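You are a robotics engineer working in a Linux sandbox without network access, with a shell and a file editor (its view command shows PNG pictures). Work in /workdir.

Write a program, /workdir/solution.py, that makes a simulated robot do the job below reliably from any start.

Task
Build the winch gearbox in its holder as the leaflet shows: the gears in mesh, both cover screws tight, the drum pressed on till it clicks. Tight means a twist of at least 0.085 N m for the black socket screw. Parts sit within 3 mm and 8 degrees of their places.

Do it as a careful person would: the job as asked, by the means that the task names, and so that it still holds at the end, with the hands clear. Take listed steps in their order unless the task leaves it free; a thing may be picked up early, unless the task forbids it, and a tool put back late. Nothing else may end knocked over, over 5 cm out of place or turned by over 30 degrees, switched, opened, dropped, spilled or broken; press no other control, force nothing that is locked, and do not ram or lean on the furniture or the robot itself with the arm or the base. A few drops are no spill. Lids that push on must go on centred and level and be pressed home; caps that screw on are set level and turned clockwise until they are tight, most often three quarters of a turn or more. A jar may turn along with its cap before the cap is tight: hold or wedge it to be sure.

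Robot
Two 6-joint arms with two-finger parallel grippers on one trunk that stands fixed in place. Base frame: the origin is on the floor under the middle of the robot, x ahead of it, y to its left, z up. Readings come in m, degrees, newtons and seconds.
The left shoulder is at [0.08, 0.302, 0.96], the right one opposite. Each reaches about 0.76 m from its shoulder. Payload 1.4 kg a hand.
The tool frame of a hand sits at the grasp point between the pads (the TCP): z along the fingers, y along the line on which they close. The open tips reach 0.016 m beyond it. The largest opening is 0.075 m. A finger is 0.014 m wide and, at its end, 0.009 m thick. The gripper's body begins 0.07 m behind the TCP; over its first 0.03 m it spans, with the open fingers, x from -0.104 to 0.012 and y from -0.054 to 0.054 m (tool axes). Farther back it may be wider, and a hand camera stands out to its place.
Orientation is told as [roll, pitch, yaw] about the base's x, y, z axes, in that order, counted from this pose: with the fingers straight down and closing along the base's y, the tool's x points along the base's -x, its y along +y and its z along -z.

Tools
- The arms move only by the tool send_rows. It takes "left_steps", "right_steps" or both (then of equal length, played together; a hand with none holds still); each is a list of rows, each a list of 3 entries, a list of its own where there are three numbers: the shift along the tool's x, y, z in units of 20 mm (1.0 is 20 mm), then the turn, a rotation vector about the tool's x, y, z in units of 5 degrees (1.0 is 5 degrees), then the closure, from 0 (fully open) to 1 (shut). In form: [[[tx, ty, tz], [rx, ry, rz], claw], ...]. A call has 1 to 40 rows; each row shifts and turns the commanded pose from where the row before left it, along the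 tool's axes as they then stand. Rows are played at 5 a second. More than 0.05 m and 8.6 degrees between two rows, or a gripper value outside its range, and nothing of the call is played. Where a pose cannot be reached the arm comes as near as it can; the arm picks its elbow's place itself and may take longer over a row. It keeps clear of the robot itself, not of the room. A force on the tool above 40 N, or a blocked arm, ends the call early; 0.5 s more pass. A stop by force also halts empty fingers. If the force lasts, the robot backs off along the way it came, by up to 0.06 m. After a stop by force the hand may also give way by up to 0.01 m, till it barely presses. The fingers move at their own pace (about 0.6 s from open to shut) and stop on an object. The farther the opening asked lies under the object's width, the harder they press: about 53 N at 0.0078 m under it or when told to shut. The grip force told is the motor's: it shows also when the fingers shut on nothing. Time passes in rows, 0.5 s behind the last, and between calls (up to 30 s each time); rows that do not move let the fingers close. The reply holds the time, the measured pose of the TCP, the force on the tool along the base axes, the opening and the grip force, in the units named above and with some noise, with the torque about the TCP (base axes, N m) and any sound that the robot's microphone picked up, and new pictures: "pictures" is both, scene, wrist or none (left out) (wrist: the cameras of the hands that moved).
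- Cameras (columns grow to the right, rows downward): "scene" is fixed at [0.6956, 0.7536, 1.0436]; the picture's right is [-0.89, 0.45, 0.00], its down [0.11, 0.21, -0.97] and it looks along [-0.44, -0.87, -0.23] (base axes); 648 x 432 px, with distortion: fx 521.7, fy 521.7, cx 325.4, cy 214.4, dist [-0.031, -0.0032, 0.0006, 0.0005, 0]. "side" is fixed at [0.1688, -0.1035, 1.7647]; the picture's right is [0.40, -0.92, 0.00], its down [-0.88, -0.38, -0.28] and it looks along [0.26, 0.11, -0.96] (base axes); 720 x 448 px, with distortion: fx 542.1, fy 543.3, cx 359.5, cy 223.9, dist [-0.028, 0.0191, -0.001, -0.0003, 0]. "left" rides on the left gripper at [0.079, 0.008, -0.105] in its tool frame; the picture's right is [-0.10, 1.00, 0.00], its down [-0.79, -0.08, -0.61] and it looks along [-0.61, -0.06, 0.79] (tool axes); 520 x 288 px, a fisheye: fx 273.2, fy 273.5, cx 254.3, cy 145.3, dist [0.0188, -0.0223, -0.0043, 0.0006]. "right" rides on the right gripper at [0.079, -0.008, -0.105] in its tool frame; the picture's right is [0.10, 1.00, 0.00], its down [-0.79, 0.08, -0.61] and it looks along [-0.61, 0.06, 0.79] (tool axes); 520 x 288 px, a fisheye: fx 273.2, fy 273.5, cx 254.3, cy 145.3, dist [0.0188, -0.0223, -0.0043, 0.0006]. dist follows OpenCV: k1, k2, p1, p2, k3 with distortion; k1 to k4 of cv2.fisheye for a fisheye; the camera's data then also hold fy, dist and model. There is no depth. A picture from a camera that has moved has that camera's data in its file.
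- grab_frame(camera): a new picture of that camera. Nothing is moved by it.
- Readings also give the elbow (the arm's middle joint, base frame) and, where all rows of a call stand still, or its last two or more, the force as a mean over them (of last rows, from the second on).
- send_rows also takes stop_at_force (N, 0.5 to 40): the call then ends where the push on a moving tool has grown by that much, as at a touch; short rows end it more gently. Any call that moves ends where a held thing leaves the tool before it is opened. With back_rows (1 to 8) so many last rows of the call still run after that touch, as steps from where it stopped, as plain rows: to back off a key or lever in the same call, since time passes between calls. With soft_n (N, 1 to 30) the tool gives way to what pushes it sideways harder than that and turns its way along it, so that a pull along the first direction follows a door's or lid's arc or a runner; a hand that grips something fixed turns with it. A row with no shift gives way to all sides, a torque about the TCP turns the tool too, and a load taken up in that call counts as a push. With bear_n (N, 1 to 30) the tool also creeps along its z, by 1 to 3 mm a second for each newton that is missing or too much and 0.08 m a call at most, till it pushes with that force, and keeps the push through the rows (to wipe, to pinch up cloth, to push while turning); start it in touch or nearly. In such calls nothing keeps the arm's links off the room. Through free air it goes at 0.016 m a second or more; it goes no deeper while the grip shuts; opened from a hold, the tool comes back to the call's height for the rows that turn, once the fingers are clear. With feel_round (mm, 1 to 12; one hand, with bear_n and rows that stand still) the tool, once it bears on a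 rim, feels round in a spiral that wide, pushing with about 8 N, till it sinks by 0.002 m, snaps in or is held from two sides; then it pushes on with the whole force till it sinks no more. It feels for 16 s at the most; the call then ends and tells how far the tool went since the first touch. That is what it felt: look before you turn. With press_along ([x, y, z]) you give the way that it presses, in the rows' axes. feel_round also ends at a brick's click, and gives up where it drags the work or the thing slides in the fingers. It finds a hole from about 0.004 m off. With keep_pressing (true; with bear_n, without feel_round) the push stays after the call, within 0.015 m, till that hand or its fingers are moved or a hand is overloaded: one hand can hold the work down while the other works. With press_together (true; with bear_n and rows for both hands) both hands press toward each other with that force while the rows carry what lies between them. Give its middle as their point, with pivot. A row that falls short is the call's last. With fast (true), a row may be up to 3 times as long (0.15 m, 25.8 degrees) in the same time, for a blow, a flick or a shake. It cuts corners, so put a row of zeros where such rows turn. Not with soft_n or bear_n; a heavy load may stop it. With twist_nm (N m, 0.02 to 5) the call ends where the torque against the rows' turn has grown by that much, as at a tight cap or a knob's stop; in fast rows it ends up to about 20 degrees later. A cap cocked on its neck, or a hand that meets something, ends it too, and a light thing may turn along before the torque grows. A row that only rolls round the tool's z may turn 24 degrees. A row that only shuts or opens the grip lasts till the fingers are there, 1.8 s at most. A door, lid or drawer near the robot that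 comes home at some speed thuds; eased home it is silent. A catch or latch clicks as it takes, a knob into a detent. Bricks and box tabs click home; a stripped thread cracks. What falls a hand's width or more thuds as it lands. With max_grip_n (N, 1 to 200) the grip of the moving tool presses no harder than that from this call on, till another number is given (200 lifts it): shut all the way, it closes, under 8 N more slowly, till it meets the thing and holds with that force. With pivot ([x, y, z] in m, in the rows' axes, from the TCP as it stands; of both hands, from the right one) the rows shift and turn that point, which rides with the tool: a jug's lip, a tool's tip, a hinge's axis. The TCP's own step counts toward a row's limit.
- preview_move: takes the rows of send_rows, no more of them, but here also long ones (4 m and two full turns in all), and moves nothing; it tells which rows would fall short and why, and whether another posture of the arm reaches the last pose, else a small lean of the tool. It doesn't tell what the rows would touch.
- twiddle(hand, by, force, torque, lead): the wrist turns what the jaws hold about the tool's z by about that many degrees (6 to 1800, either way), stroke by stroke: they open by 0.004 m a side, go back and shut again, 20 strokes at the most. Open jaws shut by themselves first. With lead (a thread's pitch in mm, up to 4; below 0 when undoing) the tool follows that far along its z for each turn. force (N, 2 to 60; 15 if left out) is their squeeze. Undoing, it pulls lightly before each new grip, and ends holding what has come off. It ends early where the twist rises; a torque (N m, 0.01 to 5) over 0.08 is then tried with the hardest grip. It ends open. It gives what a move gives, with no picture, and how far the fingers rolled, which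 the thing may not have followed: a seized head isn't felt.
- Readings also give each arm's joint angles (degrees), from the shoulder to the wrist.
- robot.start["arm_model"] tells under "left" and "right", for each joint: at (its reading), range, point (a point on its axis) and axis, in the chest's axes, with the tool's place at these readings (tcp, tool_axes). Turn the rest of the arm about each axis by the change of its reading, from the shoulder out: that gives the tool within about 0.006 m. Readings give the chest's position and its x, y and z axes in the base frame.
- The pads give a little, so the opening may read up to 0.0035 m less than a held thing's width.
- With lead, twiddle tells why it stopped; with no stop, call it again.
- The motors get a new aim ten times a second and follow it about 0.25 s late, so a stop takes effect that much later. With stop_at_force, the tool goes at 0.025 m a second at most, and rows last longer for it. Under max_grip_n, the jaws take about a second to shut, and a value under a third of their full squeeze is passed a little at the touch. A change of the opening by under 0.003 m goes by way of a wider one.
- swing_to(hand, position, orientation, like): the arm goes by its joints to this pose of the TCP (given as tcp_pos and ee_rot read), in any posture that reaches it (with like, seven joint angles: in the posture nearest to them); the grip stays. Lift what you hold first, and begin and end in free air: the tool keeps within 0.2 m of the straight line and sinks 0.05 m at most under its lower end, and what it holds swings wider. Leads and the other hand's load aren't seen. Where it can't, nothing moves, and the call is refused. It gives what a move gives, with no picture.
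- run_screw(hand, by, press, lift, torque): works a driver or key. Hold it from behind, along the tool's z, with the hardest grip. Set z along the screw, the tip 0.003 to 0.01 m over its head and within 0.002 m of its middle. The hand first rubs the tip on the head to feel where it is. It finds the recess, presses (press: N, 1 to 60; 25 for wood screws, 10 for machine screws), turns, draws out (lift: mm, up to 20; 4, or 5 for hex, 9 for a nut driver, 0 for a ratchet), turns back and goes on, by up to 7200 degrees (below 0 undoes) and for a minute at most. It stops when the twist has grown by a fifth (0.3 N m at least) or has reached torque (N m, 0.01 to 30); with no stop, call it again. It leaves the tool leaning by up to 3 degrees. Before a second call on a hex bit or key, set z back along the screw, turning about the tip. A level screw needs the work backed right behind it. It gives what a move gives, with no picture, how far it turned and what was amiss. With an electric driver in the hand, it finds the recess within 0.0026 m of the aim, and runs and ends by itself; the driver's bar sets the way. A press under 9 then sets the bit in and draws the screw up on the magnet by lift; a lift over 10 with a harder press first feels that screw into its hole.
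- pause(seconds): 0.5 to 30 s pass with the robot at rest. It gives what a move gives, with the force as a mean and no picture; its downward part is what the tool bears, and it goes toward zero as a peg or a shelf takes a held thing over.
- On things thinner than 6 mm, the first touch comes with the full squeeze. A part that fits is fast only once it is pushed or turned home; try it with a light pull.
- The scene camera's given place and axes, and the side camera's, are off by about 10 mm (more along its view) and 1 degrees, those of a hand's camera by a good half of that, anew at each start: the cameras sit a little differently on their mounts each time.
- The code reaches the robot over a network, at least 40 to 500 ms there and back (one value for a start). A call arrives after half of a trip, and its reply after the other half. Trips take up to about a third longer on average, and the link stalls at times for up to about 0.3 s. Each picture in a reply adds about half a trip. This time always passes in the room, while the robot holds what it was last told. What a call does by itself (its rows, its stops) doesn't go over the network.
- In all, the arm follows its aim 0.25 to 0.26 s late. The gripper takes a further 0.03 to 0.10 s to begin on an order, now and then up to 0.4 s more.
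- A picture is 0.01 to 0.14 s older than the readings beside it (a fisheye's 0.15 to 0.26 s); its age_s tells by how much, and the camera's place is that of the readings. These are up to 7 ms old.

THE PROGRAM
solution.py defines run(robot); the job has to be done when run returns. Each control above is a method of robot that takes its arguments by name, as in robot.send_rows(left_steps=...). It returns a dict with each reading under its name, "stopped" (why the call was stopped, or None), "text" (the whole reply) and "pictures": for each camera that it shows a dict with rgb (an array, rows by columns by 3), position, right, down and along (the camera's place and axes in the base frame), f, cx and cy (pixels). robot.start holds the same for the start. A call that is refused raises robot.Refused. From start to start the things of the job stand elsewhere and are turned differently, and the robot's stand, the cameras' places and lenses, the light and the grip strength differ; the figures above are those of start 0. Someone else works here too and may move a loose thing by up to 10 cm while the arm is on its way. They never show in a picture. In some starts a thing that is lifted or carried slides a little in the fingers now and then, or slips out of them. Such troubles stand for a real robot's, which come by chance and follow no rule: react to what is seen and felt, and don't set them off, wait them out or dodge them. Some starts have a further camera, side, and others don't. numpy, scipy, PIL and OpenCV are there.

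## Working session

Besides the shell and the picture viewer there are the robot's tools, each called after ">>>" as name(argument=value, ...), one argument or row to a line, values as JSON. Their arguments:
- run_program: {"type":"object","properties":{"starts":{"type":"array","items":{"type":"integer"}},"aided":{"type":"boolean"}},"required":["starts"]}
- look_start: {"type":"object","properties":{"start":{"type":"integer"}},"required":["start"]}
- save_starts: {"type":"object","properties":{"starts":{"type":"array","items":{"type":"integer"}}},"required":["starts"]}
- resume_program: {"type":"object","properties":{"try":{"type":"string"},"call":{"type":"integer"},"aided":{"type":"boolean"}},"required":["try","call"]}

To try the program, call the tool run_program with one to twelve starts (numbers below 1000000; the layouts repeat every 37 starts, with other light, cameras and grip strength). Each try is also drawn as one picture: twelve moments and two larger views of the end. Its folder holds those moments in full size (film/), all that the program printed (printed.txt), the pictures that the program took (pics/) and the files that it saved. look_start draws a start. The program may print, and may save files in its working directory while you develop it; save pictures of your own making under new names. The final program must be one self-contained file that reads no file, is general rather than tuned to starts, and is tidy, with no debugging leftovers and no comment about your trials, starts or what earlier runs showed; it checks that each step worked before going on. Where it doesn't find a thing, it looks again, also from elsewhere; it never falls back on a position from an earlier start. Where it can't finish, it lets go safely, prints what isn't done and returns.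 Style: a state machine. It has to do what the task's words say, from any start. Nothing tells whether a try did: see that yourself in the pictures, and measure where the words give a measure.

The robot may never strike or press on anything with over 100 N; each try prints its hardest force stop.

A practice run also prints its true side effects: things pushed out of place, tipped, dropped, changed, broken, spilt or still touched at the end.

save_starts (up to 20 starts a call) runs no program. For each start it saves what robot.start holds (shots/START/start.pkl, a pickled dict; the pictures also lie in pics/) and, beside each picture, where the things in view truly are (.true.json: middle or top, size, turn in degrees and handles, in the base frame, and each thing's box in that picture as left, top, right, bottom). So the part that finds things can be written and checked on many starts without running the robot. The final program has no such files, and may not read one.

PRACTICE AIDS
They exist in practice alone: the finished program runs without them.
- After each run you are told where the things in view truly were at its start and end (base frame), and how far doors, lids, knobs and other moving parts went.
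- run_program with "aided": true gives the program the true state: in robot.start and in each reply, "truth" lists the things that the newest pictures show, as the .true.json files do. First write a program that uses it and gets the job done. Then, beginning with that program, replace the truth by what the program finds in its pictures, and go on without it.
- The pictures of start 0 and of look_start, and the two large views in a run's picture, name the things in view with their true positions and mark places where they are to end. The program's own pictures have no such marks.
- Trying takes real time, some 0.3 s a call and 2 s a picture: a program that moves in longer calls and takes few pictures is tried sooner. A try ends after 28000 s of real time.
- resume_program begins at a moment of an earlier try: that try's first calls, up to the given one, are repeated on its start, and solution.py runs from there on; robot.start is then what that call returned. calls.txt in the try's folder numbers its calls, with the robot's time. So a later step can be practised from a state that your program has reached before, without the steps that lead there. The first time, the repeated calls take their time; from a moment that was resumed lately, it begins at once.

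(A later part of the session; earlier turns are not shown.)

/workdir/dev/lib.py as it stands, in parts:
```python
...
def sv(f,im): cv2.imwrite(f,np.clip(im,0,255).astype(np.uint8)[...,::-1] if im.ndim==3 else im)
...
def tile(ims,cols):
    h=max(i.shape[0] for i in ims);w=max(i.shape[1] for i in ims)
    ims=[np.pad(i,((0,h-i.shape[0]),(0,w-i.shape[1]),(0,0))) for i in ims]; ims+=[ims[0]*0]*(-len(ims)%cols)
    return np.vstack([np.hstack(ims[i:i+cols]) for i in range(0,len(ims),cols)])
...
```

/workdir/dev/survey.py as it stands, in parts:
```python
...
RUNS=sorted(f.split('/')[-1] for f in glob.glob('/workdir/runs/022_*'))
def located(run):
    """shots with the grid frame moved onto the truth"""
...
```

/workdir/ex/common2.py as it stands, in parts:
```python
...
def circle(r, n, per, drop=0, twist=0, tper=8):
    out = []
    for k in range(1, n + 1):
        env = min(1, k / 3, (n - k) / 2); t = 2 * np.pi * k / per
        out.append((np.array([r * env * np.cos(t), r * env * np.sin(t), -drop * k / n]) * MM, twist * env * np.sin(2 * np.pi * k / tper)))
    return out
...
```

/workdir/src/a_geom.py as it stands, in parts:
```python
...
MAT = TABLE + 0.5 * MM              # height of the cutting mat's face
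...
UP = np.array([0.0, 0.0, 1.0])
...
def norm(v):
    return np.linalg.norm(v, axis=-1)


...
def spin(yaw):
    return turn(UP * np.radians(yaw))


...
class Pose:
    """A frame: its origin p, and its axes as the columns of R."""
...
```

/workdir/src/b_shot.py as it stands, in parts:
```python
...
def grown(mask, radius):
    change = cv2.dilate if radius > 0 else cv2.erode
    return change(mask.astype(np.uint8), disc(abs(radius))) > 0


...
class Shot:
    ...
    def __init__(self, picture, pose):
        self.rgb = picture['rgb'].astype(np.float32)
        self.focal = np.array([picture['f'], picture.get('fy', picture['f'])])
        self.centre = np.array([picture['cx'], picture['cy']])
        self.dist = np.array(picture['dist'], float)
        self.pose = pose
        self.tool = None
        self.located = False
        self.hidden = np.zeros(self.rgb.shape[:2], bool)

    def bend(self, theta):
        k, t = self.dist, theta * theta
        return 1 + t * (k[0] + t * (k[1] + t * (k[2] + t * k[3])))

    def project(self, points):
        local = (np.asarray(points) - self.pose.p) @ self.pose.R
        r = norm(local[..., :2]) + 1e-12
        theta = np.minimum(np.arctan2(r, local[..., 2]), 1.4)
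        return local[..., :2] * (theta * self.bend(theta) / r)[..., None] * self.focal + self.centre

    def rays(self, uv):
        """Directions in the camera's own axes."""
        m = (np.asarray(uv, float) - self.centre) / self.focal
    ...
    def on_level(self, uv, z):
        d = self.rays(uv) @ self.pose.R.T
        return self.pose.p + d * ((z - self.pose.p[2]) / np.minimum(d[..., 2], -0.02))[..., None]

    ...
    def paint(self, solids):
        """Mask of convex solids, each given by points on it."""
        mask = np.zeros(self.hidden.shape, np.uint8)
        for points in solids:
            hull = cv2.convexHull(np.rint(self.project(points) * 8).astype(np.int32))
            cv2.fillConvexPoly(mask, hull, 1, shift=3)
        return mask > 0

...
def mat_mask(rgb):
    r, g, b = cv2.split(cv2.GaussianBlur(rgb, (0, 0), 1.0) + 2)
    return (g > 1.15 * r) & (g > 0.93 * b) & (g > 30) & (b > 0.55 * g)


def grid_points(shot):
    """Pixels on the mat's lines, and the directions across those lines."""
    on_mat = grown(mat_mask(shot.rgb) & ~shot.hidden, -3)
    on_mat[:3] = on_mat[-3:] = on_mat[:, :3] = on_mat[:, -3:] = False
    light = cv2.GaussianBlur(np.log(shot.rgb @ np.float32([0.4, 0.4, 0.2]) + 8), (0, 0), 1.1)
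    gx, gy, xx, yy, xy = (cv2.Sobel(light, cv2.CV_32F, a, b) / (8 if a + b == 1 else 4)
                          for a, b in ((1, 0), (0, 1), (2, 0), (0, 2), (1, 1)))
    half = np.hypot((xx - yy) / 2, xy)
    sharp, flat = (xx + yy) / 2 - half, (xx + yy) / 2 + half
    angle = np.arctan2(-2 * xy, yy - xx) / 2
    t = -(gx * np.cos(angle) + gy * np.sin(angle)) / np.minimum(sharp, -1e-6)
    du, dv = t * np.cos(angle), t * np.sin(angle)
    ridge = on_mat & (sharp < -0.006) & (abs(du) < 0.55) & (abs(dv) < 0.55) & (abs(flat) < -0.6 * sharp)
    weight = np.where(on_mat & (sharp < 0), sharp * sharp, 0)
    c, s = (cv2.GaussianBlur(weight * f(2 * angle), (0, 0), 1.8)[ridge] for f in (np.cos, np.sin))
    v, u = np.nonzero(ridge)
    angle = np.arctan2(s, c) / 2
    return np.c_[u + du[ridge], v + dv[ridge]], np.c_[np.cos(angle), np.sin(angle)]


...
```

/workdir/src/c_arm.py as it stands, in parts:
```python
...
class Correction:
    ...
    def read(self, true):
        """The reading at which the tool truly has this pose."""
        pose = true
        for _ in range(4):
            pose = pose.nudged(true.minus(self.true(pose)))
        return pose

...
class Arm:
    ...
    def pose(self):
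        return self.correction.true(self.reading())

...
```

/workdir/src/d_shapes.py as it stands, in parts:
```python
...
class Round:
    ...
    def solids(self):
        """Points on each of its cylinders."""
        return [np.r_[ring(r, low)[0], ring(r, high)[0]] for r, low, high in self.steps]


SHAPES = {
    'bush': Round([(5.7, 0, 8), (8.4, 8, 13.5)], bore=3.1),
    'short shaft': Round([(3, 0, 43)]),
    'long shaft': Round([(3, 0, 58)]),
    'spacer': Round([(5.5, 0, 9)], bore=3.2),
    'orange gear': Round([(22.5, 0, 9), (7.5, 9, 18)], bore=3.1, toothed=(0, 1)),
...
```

View /tmp/m.png

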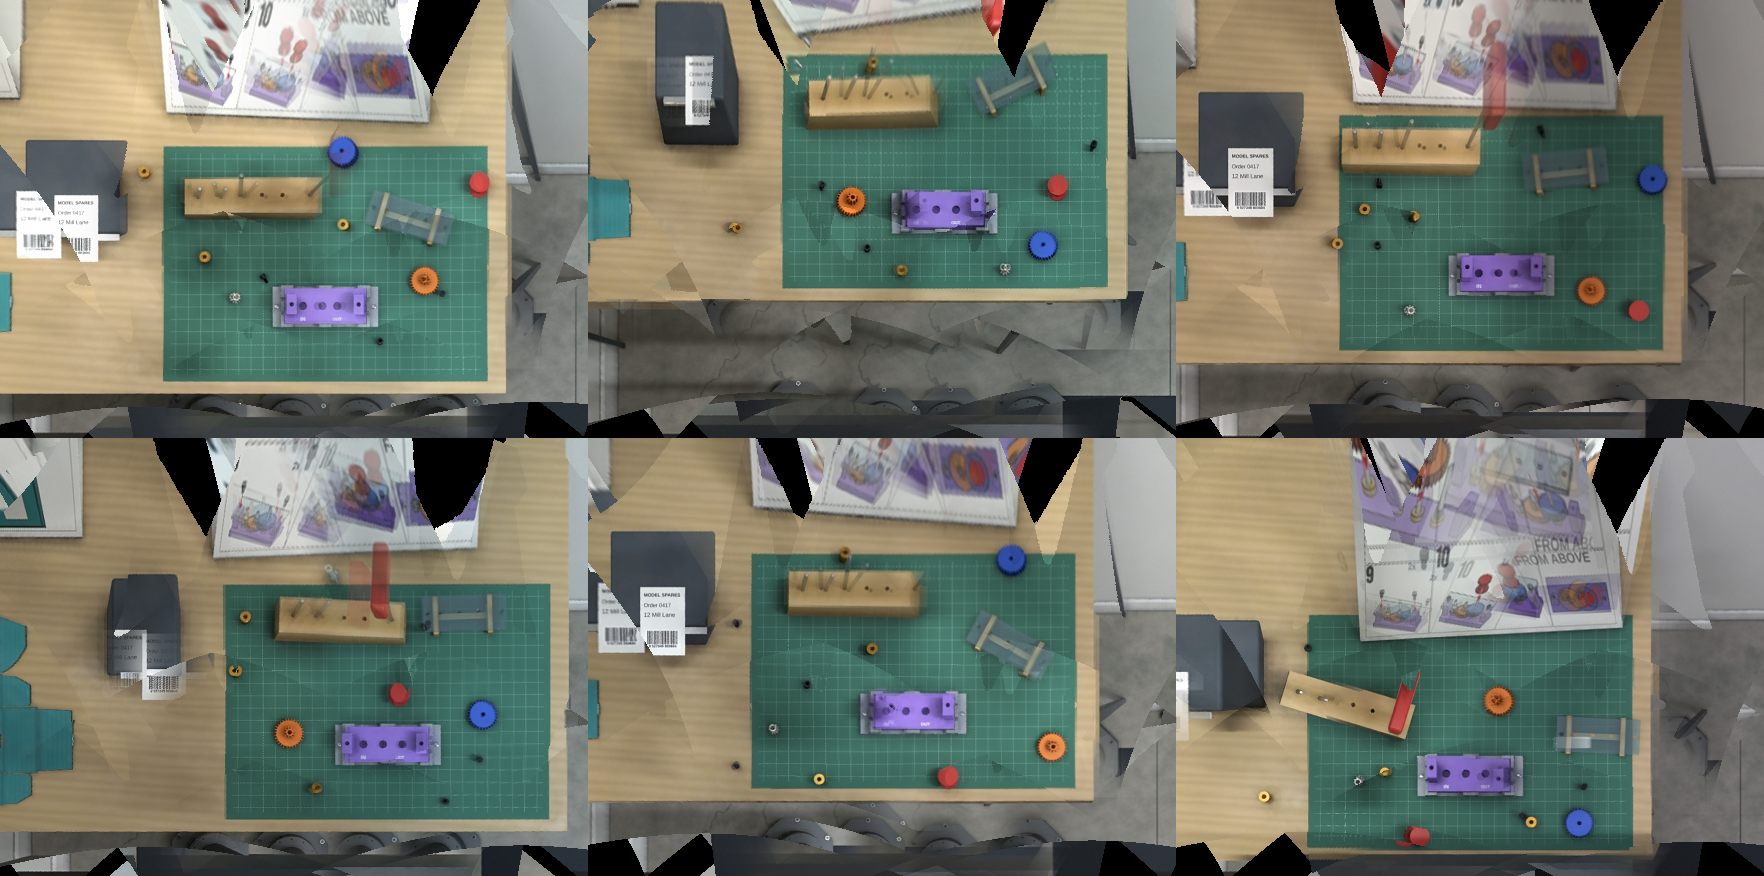

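```bash
cd /workdir && cat >> dev/survey.py <<'EOF'
KINDS={'bronze bush':'bush','short steel shaft':'short shaft','long steel shaft':'long shaft','black spacer':'spacer','orange double gear':'orange gear','white pinion':'pinion','blue output gear':'blue gear','black socket screw':'screw','red winch drum':'drum'}
def boxpts(c,size,yaw): return Pose(c,spin(yaw))@(np.array([[x,y,z] for x in(-.5,.5) for y in(-.5,.5) for z in(-.5,.5)])*size)
EOF
cat > /tmp/t.py <<'EOF'
exec(open('/workdir/dev/survey.py').read())
from collections import defaultdict
D=defaultdict(list); rng=np.random.default_rng(0); names=set()
for run in RUNS:
    if run[9:] in('17','25'): continue
    S,T=located(run); med=[]
    for t in T: names.add((t['name'],tuple(t['size']) if 'size' in t else 0))
    case=np.array([t['centre'] for t in T if 'case' in t['name']][0])
    for s in S:
        m=mat_mask(s.rgb)&~s.hidden
        if m.sum()<3000 or not s.located: continue
        ref=np.median(s.rgb[m],0); med.append(ref); F=np.log((cv2.GaussianBlur(s.rgb,(0,0),.6)+3)/(ref+3))
        sol={}
        for i,t in enumerate(T):
            if t['name'] in KINDS and not t.get('tilt'):
                sh=SHAPES[KINDS[t['name']]]; p=Pose(np.array(t['centre'])-UP*sh.height/2); sol[i]=(KINDS[t['name']].split()[-1] if 'shaft' in t['name'] else KINDS[t['name']],[p@q for q in sh.solids()])
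            elif 'size' in t and any(w in t['name'] for w in('cover','case','block','rack','feeder')) and 'rest' not in t['name']: sol[i]=(t['name'],[boxpts(t['centre'],t['size'],t['yaw'])])
        M={i:s.paint(v[1]) for i,v in sol.items() if norm(v[1][0].mean(0)-s.pose.p)<.33}
        tot=sum(grown(x,3).astype(int) for x in M.values())
        for i,x in M.items():
            x=grown(x,-2)&~s.hidden&((tot==1)|(sol[i][0]=='shaft'))
            if x.sum()>3: D[sol[i][0]].append(F[x][rng.integers(0,x.sum(),60)])
        uv=np.stack(np.meshgrid(np.arange(520),np.arange(288)),-1); P=s.on_level(uv,MAT)-case
        free=(tot==0)&~s.hidden
        for n,x in (('mat',(abs(P[...,1])<.24)&(P[...,0]>-.11)&(P[...,0]<.08)),('table',(P[...,1]>.27)&(P[...,1]<.31)&(P[...,0]>-.12)&(P[...,0]<.1))):
            x=x&free
            if x.sum()>50: D[n].append(F[x][rng.integers(0,x.sum(),200)])
    print(run[9:],np.round(med[0]),np.round(np.min(med[:6],0)),np.round(np.max(med[:6],0)),np.round(med[-1]))
print(sorted(n for n in names if n[0] not in KINDS and 'mailer' not in n[0]))
D={k:np.concatenate(v) for k,v in D.items()}; pickle.dump(D,open('/workdir/v/col.pkl','wb'))
im=np.full((560,1500,3),255,np.uint8)
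cols={'mat':(0,150,0),'table':(200,170,120),'bush':(255,200,0),'spacer':(0,0,0),'screw':(70,70,70),'orange gear':(255,110,0),'pinion':(255,0,255),'blue gear':(0,0,255),'drum':(255,0,0),'shaft':(0,220,220),'clear gearbox cover':(110,150,190),'purple gearbox case':(130,40,200),'label feeder':(120,120,0)}
for k,c in cols.items():
    v=D[k][rng.integers(0,len(D[k]),1500)]; a=v[:,0]-v[:,1]; b=v[:,2]-v[:,1]; l=v.mean(1)
    print(k,len(D[k]),*[np.percentile(x,[3,50,97]).round(2) for x in(a,b,l)])
    for x,y,z in zip(a,b,l):
        cv2.circle(im,(int(130+x*230),int(300-y*200)),1,c,-1); cv2.circle(im,(int(880+x*230),int(200-z*150)),1,c,-1)
sv('/tmp/m.png',im)
EOF
python3 /tmp/t.py
```

```text
13 [ 76. 127. 110.] [ 68. 114. 100.] [ 78. 139. 121.] [ 71. 122. 108.]
18 [58. 98. 85.] [58. 98. 85.] [ 72. 120. 105.] [ 64. 112.  99.]
21 [ 67. 113. 102.] [50. 87. 77.] [ 67. 113. 102.] [ 59. 100.  90.]
23 [61. 99. 87.] [56. 92. 80.] [ 66. 107.  94.] [46. 75. 65.]
27 [57. 97. 86.] [48. 87. 77.] [ 61. 101.  89.] [ 58. 105.  96.]
30 [ 60. 102.  91.] [54. 98. 88.] [ 68. 114. 102.] [ 61. 101.  89.]
35 [ 62. 104.  92.] [57. 95. 83.] [ 72. 120. 107.] [58. 95. 87.]
4 [53. 94. 88.] [53. 93. 87.] [ 62. 108. 101.] [54. 90. 84.]
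7 [62. 95. 79.] [53. 84. 70.] [ 64. 102.  84.] [ 69. 108.  90.]
9 [57. 99. 90.] [50. 84. 76.] [ 74. 131. 129.] [ 72. 121. 110.]
[('address label', (0.05, 0.076, 0.0)), ('clear gearbox cover', (0.132, 0.054, 0.006)), ('cover rest', (0.094, 0.06, 0.01)), ('drilled parts block', (0.208, 0.052, 0.024)), ('gearbox leaflet', (0.42, 0.193, 0.265)), ('label feeder', (0.12, 0.118, 0.075)), ('purple gearbox case', (0.132, 0.054, 0.038)), ('red-handled hex key', (0.016, 0.068, 0.09))]
mat 25000 [-0.04  0.    0.47] [-0.04 -0.    0.15] [-0.38  0.01  0.28]
table 18800 [0.6  0.63 0.72] [-0.18 -0.14 -0.09] [0.23 0.46 0.68]
bush 4860 [0.4  0.75 1.13] [-1.48 -0.58 -0.39] [-1.53  0.12  0.73]
spacer 1800 [-0.13  0.31  0.5 ] [-0.03  0.14  0.23] [-2.28 -0.96 -0.31]
screw 2640 [-0.09  0.39  0.61] [-0.06  0.17  0.27] [-1.94 -1.   -0.3 ]
orange gear 2520 [0.85 1.05 1.32] [-1.17 -0.55 -0.29] [-0.91  0.14  0.4 ]
pinion 1680 [0.37 0.46 0.59] [-0.06  0.07  0.11] [-0.61  0.23  0.84]
blue gear 1680 [-0.23  0.08  0.2 ] [0.6  0.8  0.97] [-0.93  0.16  0.35]
drum 1980 [1.18 1.48 1.71] [0.   0.07 0.12] [-0.94  0.03  0.35]
shaft 5160 [0.45 0.66 0.77] [-0.39 -0.24  0.1 ] [-0.42  0.03  0.6 ]
clear gearbox cover 1680 [0.16 0.26 0.5 ] [-0.07  0.12  0.16] [-0.04  0.12  0.46]
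purple gearbox case 3960 [0.   0.69 0.78] [0.   0.66 0.9 ] [-0.34  0.41  0.78]
label feeder 1500 [0.37 0.46 0.65] [-0.09  0.18  0.23] [-0.84 -0.16  1.04]
```

View /tmp/m.png

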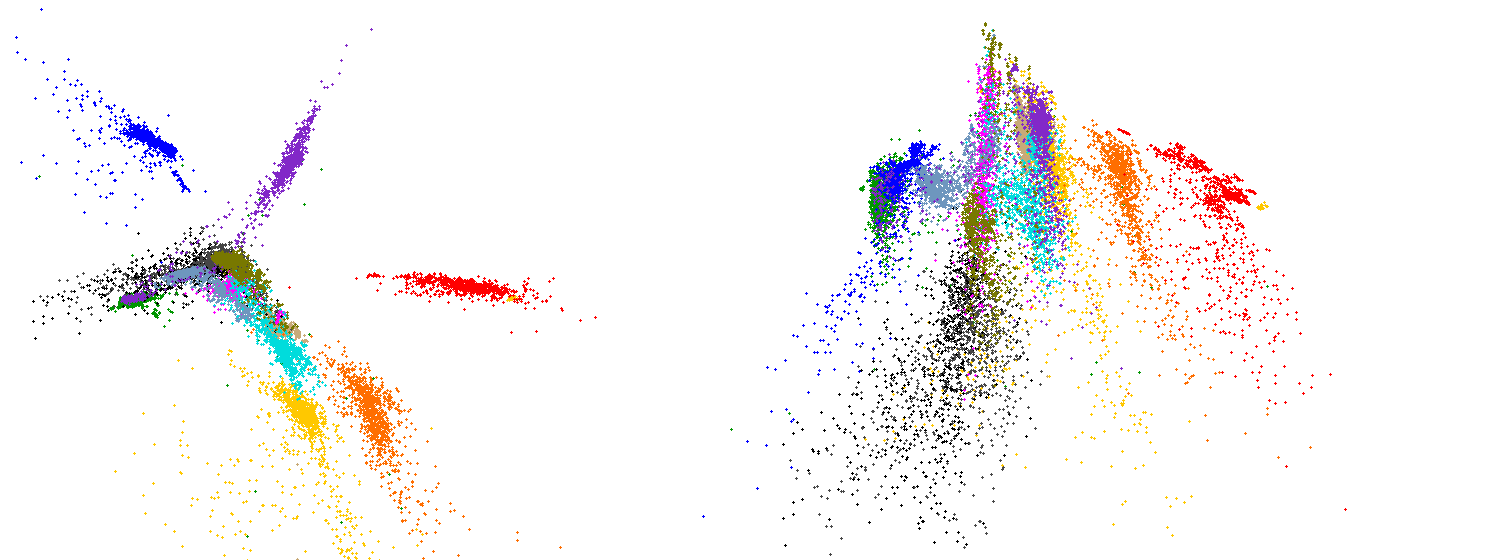

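```bash
cd /workdir && cp -r src src_v0 && python3 - <<'EOF'
s=open('/workdir/src/b_shot.py').read()
s=s.replace('''def grid_points(shot):''','''# Colours relative to the mat's: log of red over green, log of blue over green, log of the
# brightness; then how much each of these varies.
COLOURS = {
    'mat': (0.03, 0.00, 0.00, 0.08, 0.04, 0.35),
    'table': (0.62, -0.14, 0.40, 0.07, 0.06, 0.35),
    'beech': (0.69, -0.31, 0.25, 0.06, 0.08, 0.45),
    'glass': (0.26, 0.12, 0.12, 0.07, 0.035, 0.20),
    'white': (0.46, 0.07, 0.55, 0.07, 0.05, 0.50),
    'grey': (0.46, 0.17, -0.25, 0.07, 0.06, 0.25),
    'black': (0.30, 0.12, -1.30, 0.25, 0.15, 0.42),
    'bronze': (0.75, -0.70, -0.10, 0.13, 0.28, 0.60),
    'orange': (1.07, -0.60, 0.00, 0.12, 0.25, 0.50),
    'red': (1.45, 0.07, -0.10, 0.20, 0.10, 0.50),
    'blue': (0.05, 0.80, 0.00, 0.14, 0.15, 0.50),
    'purple': (0.69, 0.66, 0.30, 0.10, 0.17, 0.45),
}


def colour_labels(rgb, mat_colour):
    """For each pixel, the number of the likeliest of COLOURS."""
    r, g, b = cv2.split(np.log((cv2.GaussianBlur(rgb, (0, 0), 0.7) + 3) / np.float32(mat_colour + 3)))
    features = (r - g, b - g, (r + g + b) / 3)
    costs = [sum(((f - c[k]) / c[k + 3]) ** 2 + 2 * np.log(c[k + 3]) for k, f in enumerate(features))
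             for c in COLOURS.values()]
    return np.argmin(costs, 0).astype(np.uint8)


def grid_points(shot):''')
s=s.replace('''        self.hidden = np.zeros(self.rgb.shape[:2], bool)

''','''        self.hidden = np.zeros(self.rgb.shape[:2], bool)
        self.mat_colour = np.array([62.0, 104.0, 92.0])

    @functools.cached_property
    def labels(self):
        mat = mat_mask(self.rgb) & ~self.hidden
        if mat.sum() > 3000:
            self.mat_colour = np.median(self.rgb[mat], 0)
        return colour_labels(self.rgb, self.mat_colour)

    def coloured(self, *names):
        return np.array([name in names for name in COLOURS])[self.labels] & ~self.hidden

''',1)
open('/workdir/src/b_shot.py','w').write(s)
EOF
cat >> dev/survey.py <<'EOF'
PAL=np.array([(0,110,60),(215,190,150),(170,120,40),(120,190,230),(255,255,255),(120,120,120),(0,0,0),(255,240,0),(255,120,0),(255,0,0),(0,0,255),(170,60,220)],np.uint8)
_loc=located
def located(run):
    S,T=_loc(run)
    for s in S: s.mat_colour=np.array([62.,104,92])
    return S,T
EOF
cat > /tmp/t.py <<'EOF'
exec(open('/workdir/dev/survey.py').read())
ims=[]
for run,i in (('022_start13',1),('022_start35',6),('022_start7',2),('022_start23',3),('022_start9',9),('022_start4',8)):
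    S,T=located(run); s=S[i]; ims+=[PAL[s.labels]]
sv('/tmp/m.png',tile(ims,3))
EOF
python3 /tmp/t.py
```

```text
(no output)
```

View /tmp/m.png

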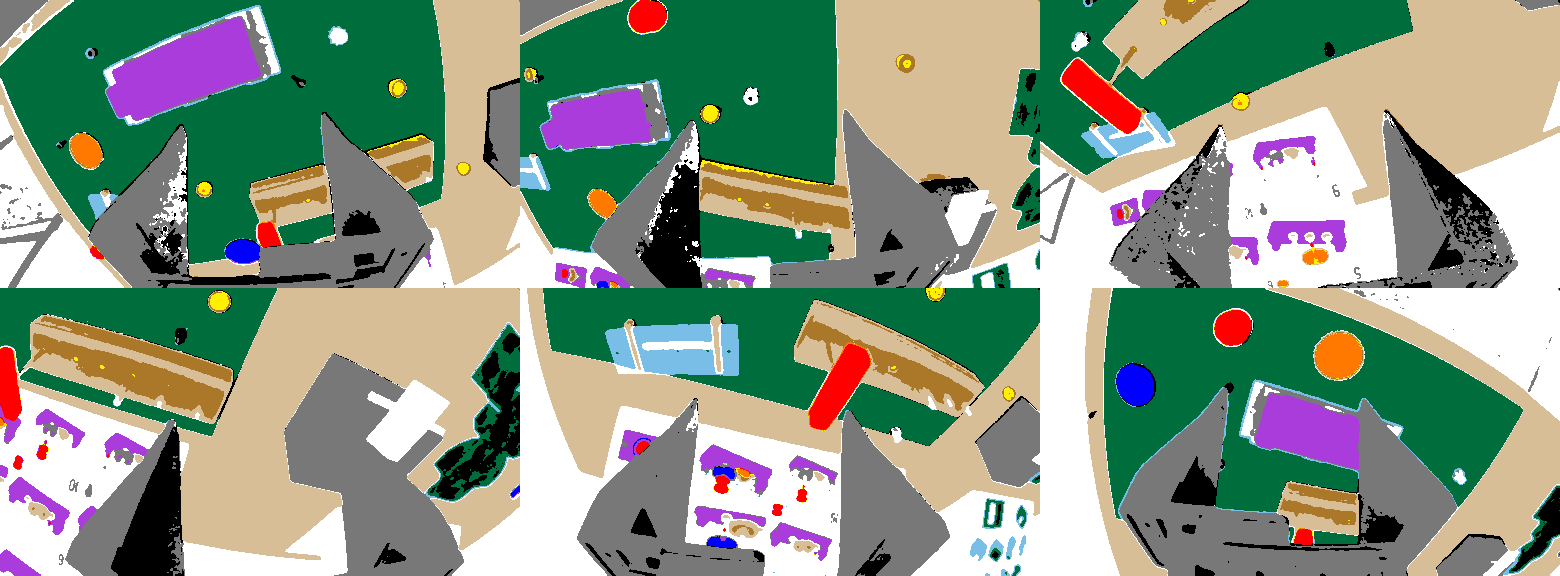

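```bash
cd /workdir; ls; wc src/*.py dev/*.py ex/common*.py
```

```text
__pycache__
base.py
cal1.pkl
cal2.pkl
cal3.pkl
dev
ex
exp.py
fing.pkl
fing.py
fr.py
g1.pkl
g1.py
g2.py
grid0.py
grid1.py
k1.py
kin0.py
last.sh
lay.py
lay2.py
mk.sh
mont.py
pics
runs
shots
solution.py
src
src_v0
start0
t1.py
t2.py
t3.py
t4.py
t5.py
t6.py
v
vis0.py
  107   407  3131 src/a_geom.py
  285  1854 13450 src/b_shot.py
  223  1179  9979 src/c_arm.py
  143   921  6649 src/d_shapes.py
   85   565  4108 src/e_relief.py
   68   431  3366 dev/harness.py
   56   202  2884 dev/lib.py
   42   146  2579 dev/meas.py
   44   190  2512 dev/survey.py
   70   633  4608 ex/common.py
   81   936  6151 ex/common2.py
   53   629  3896 ex/common3.py
 1257  8093 63313 total
```

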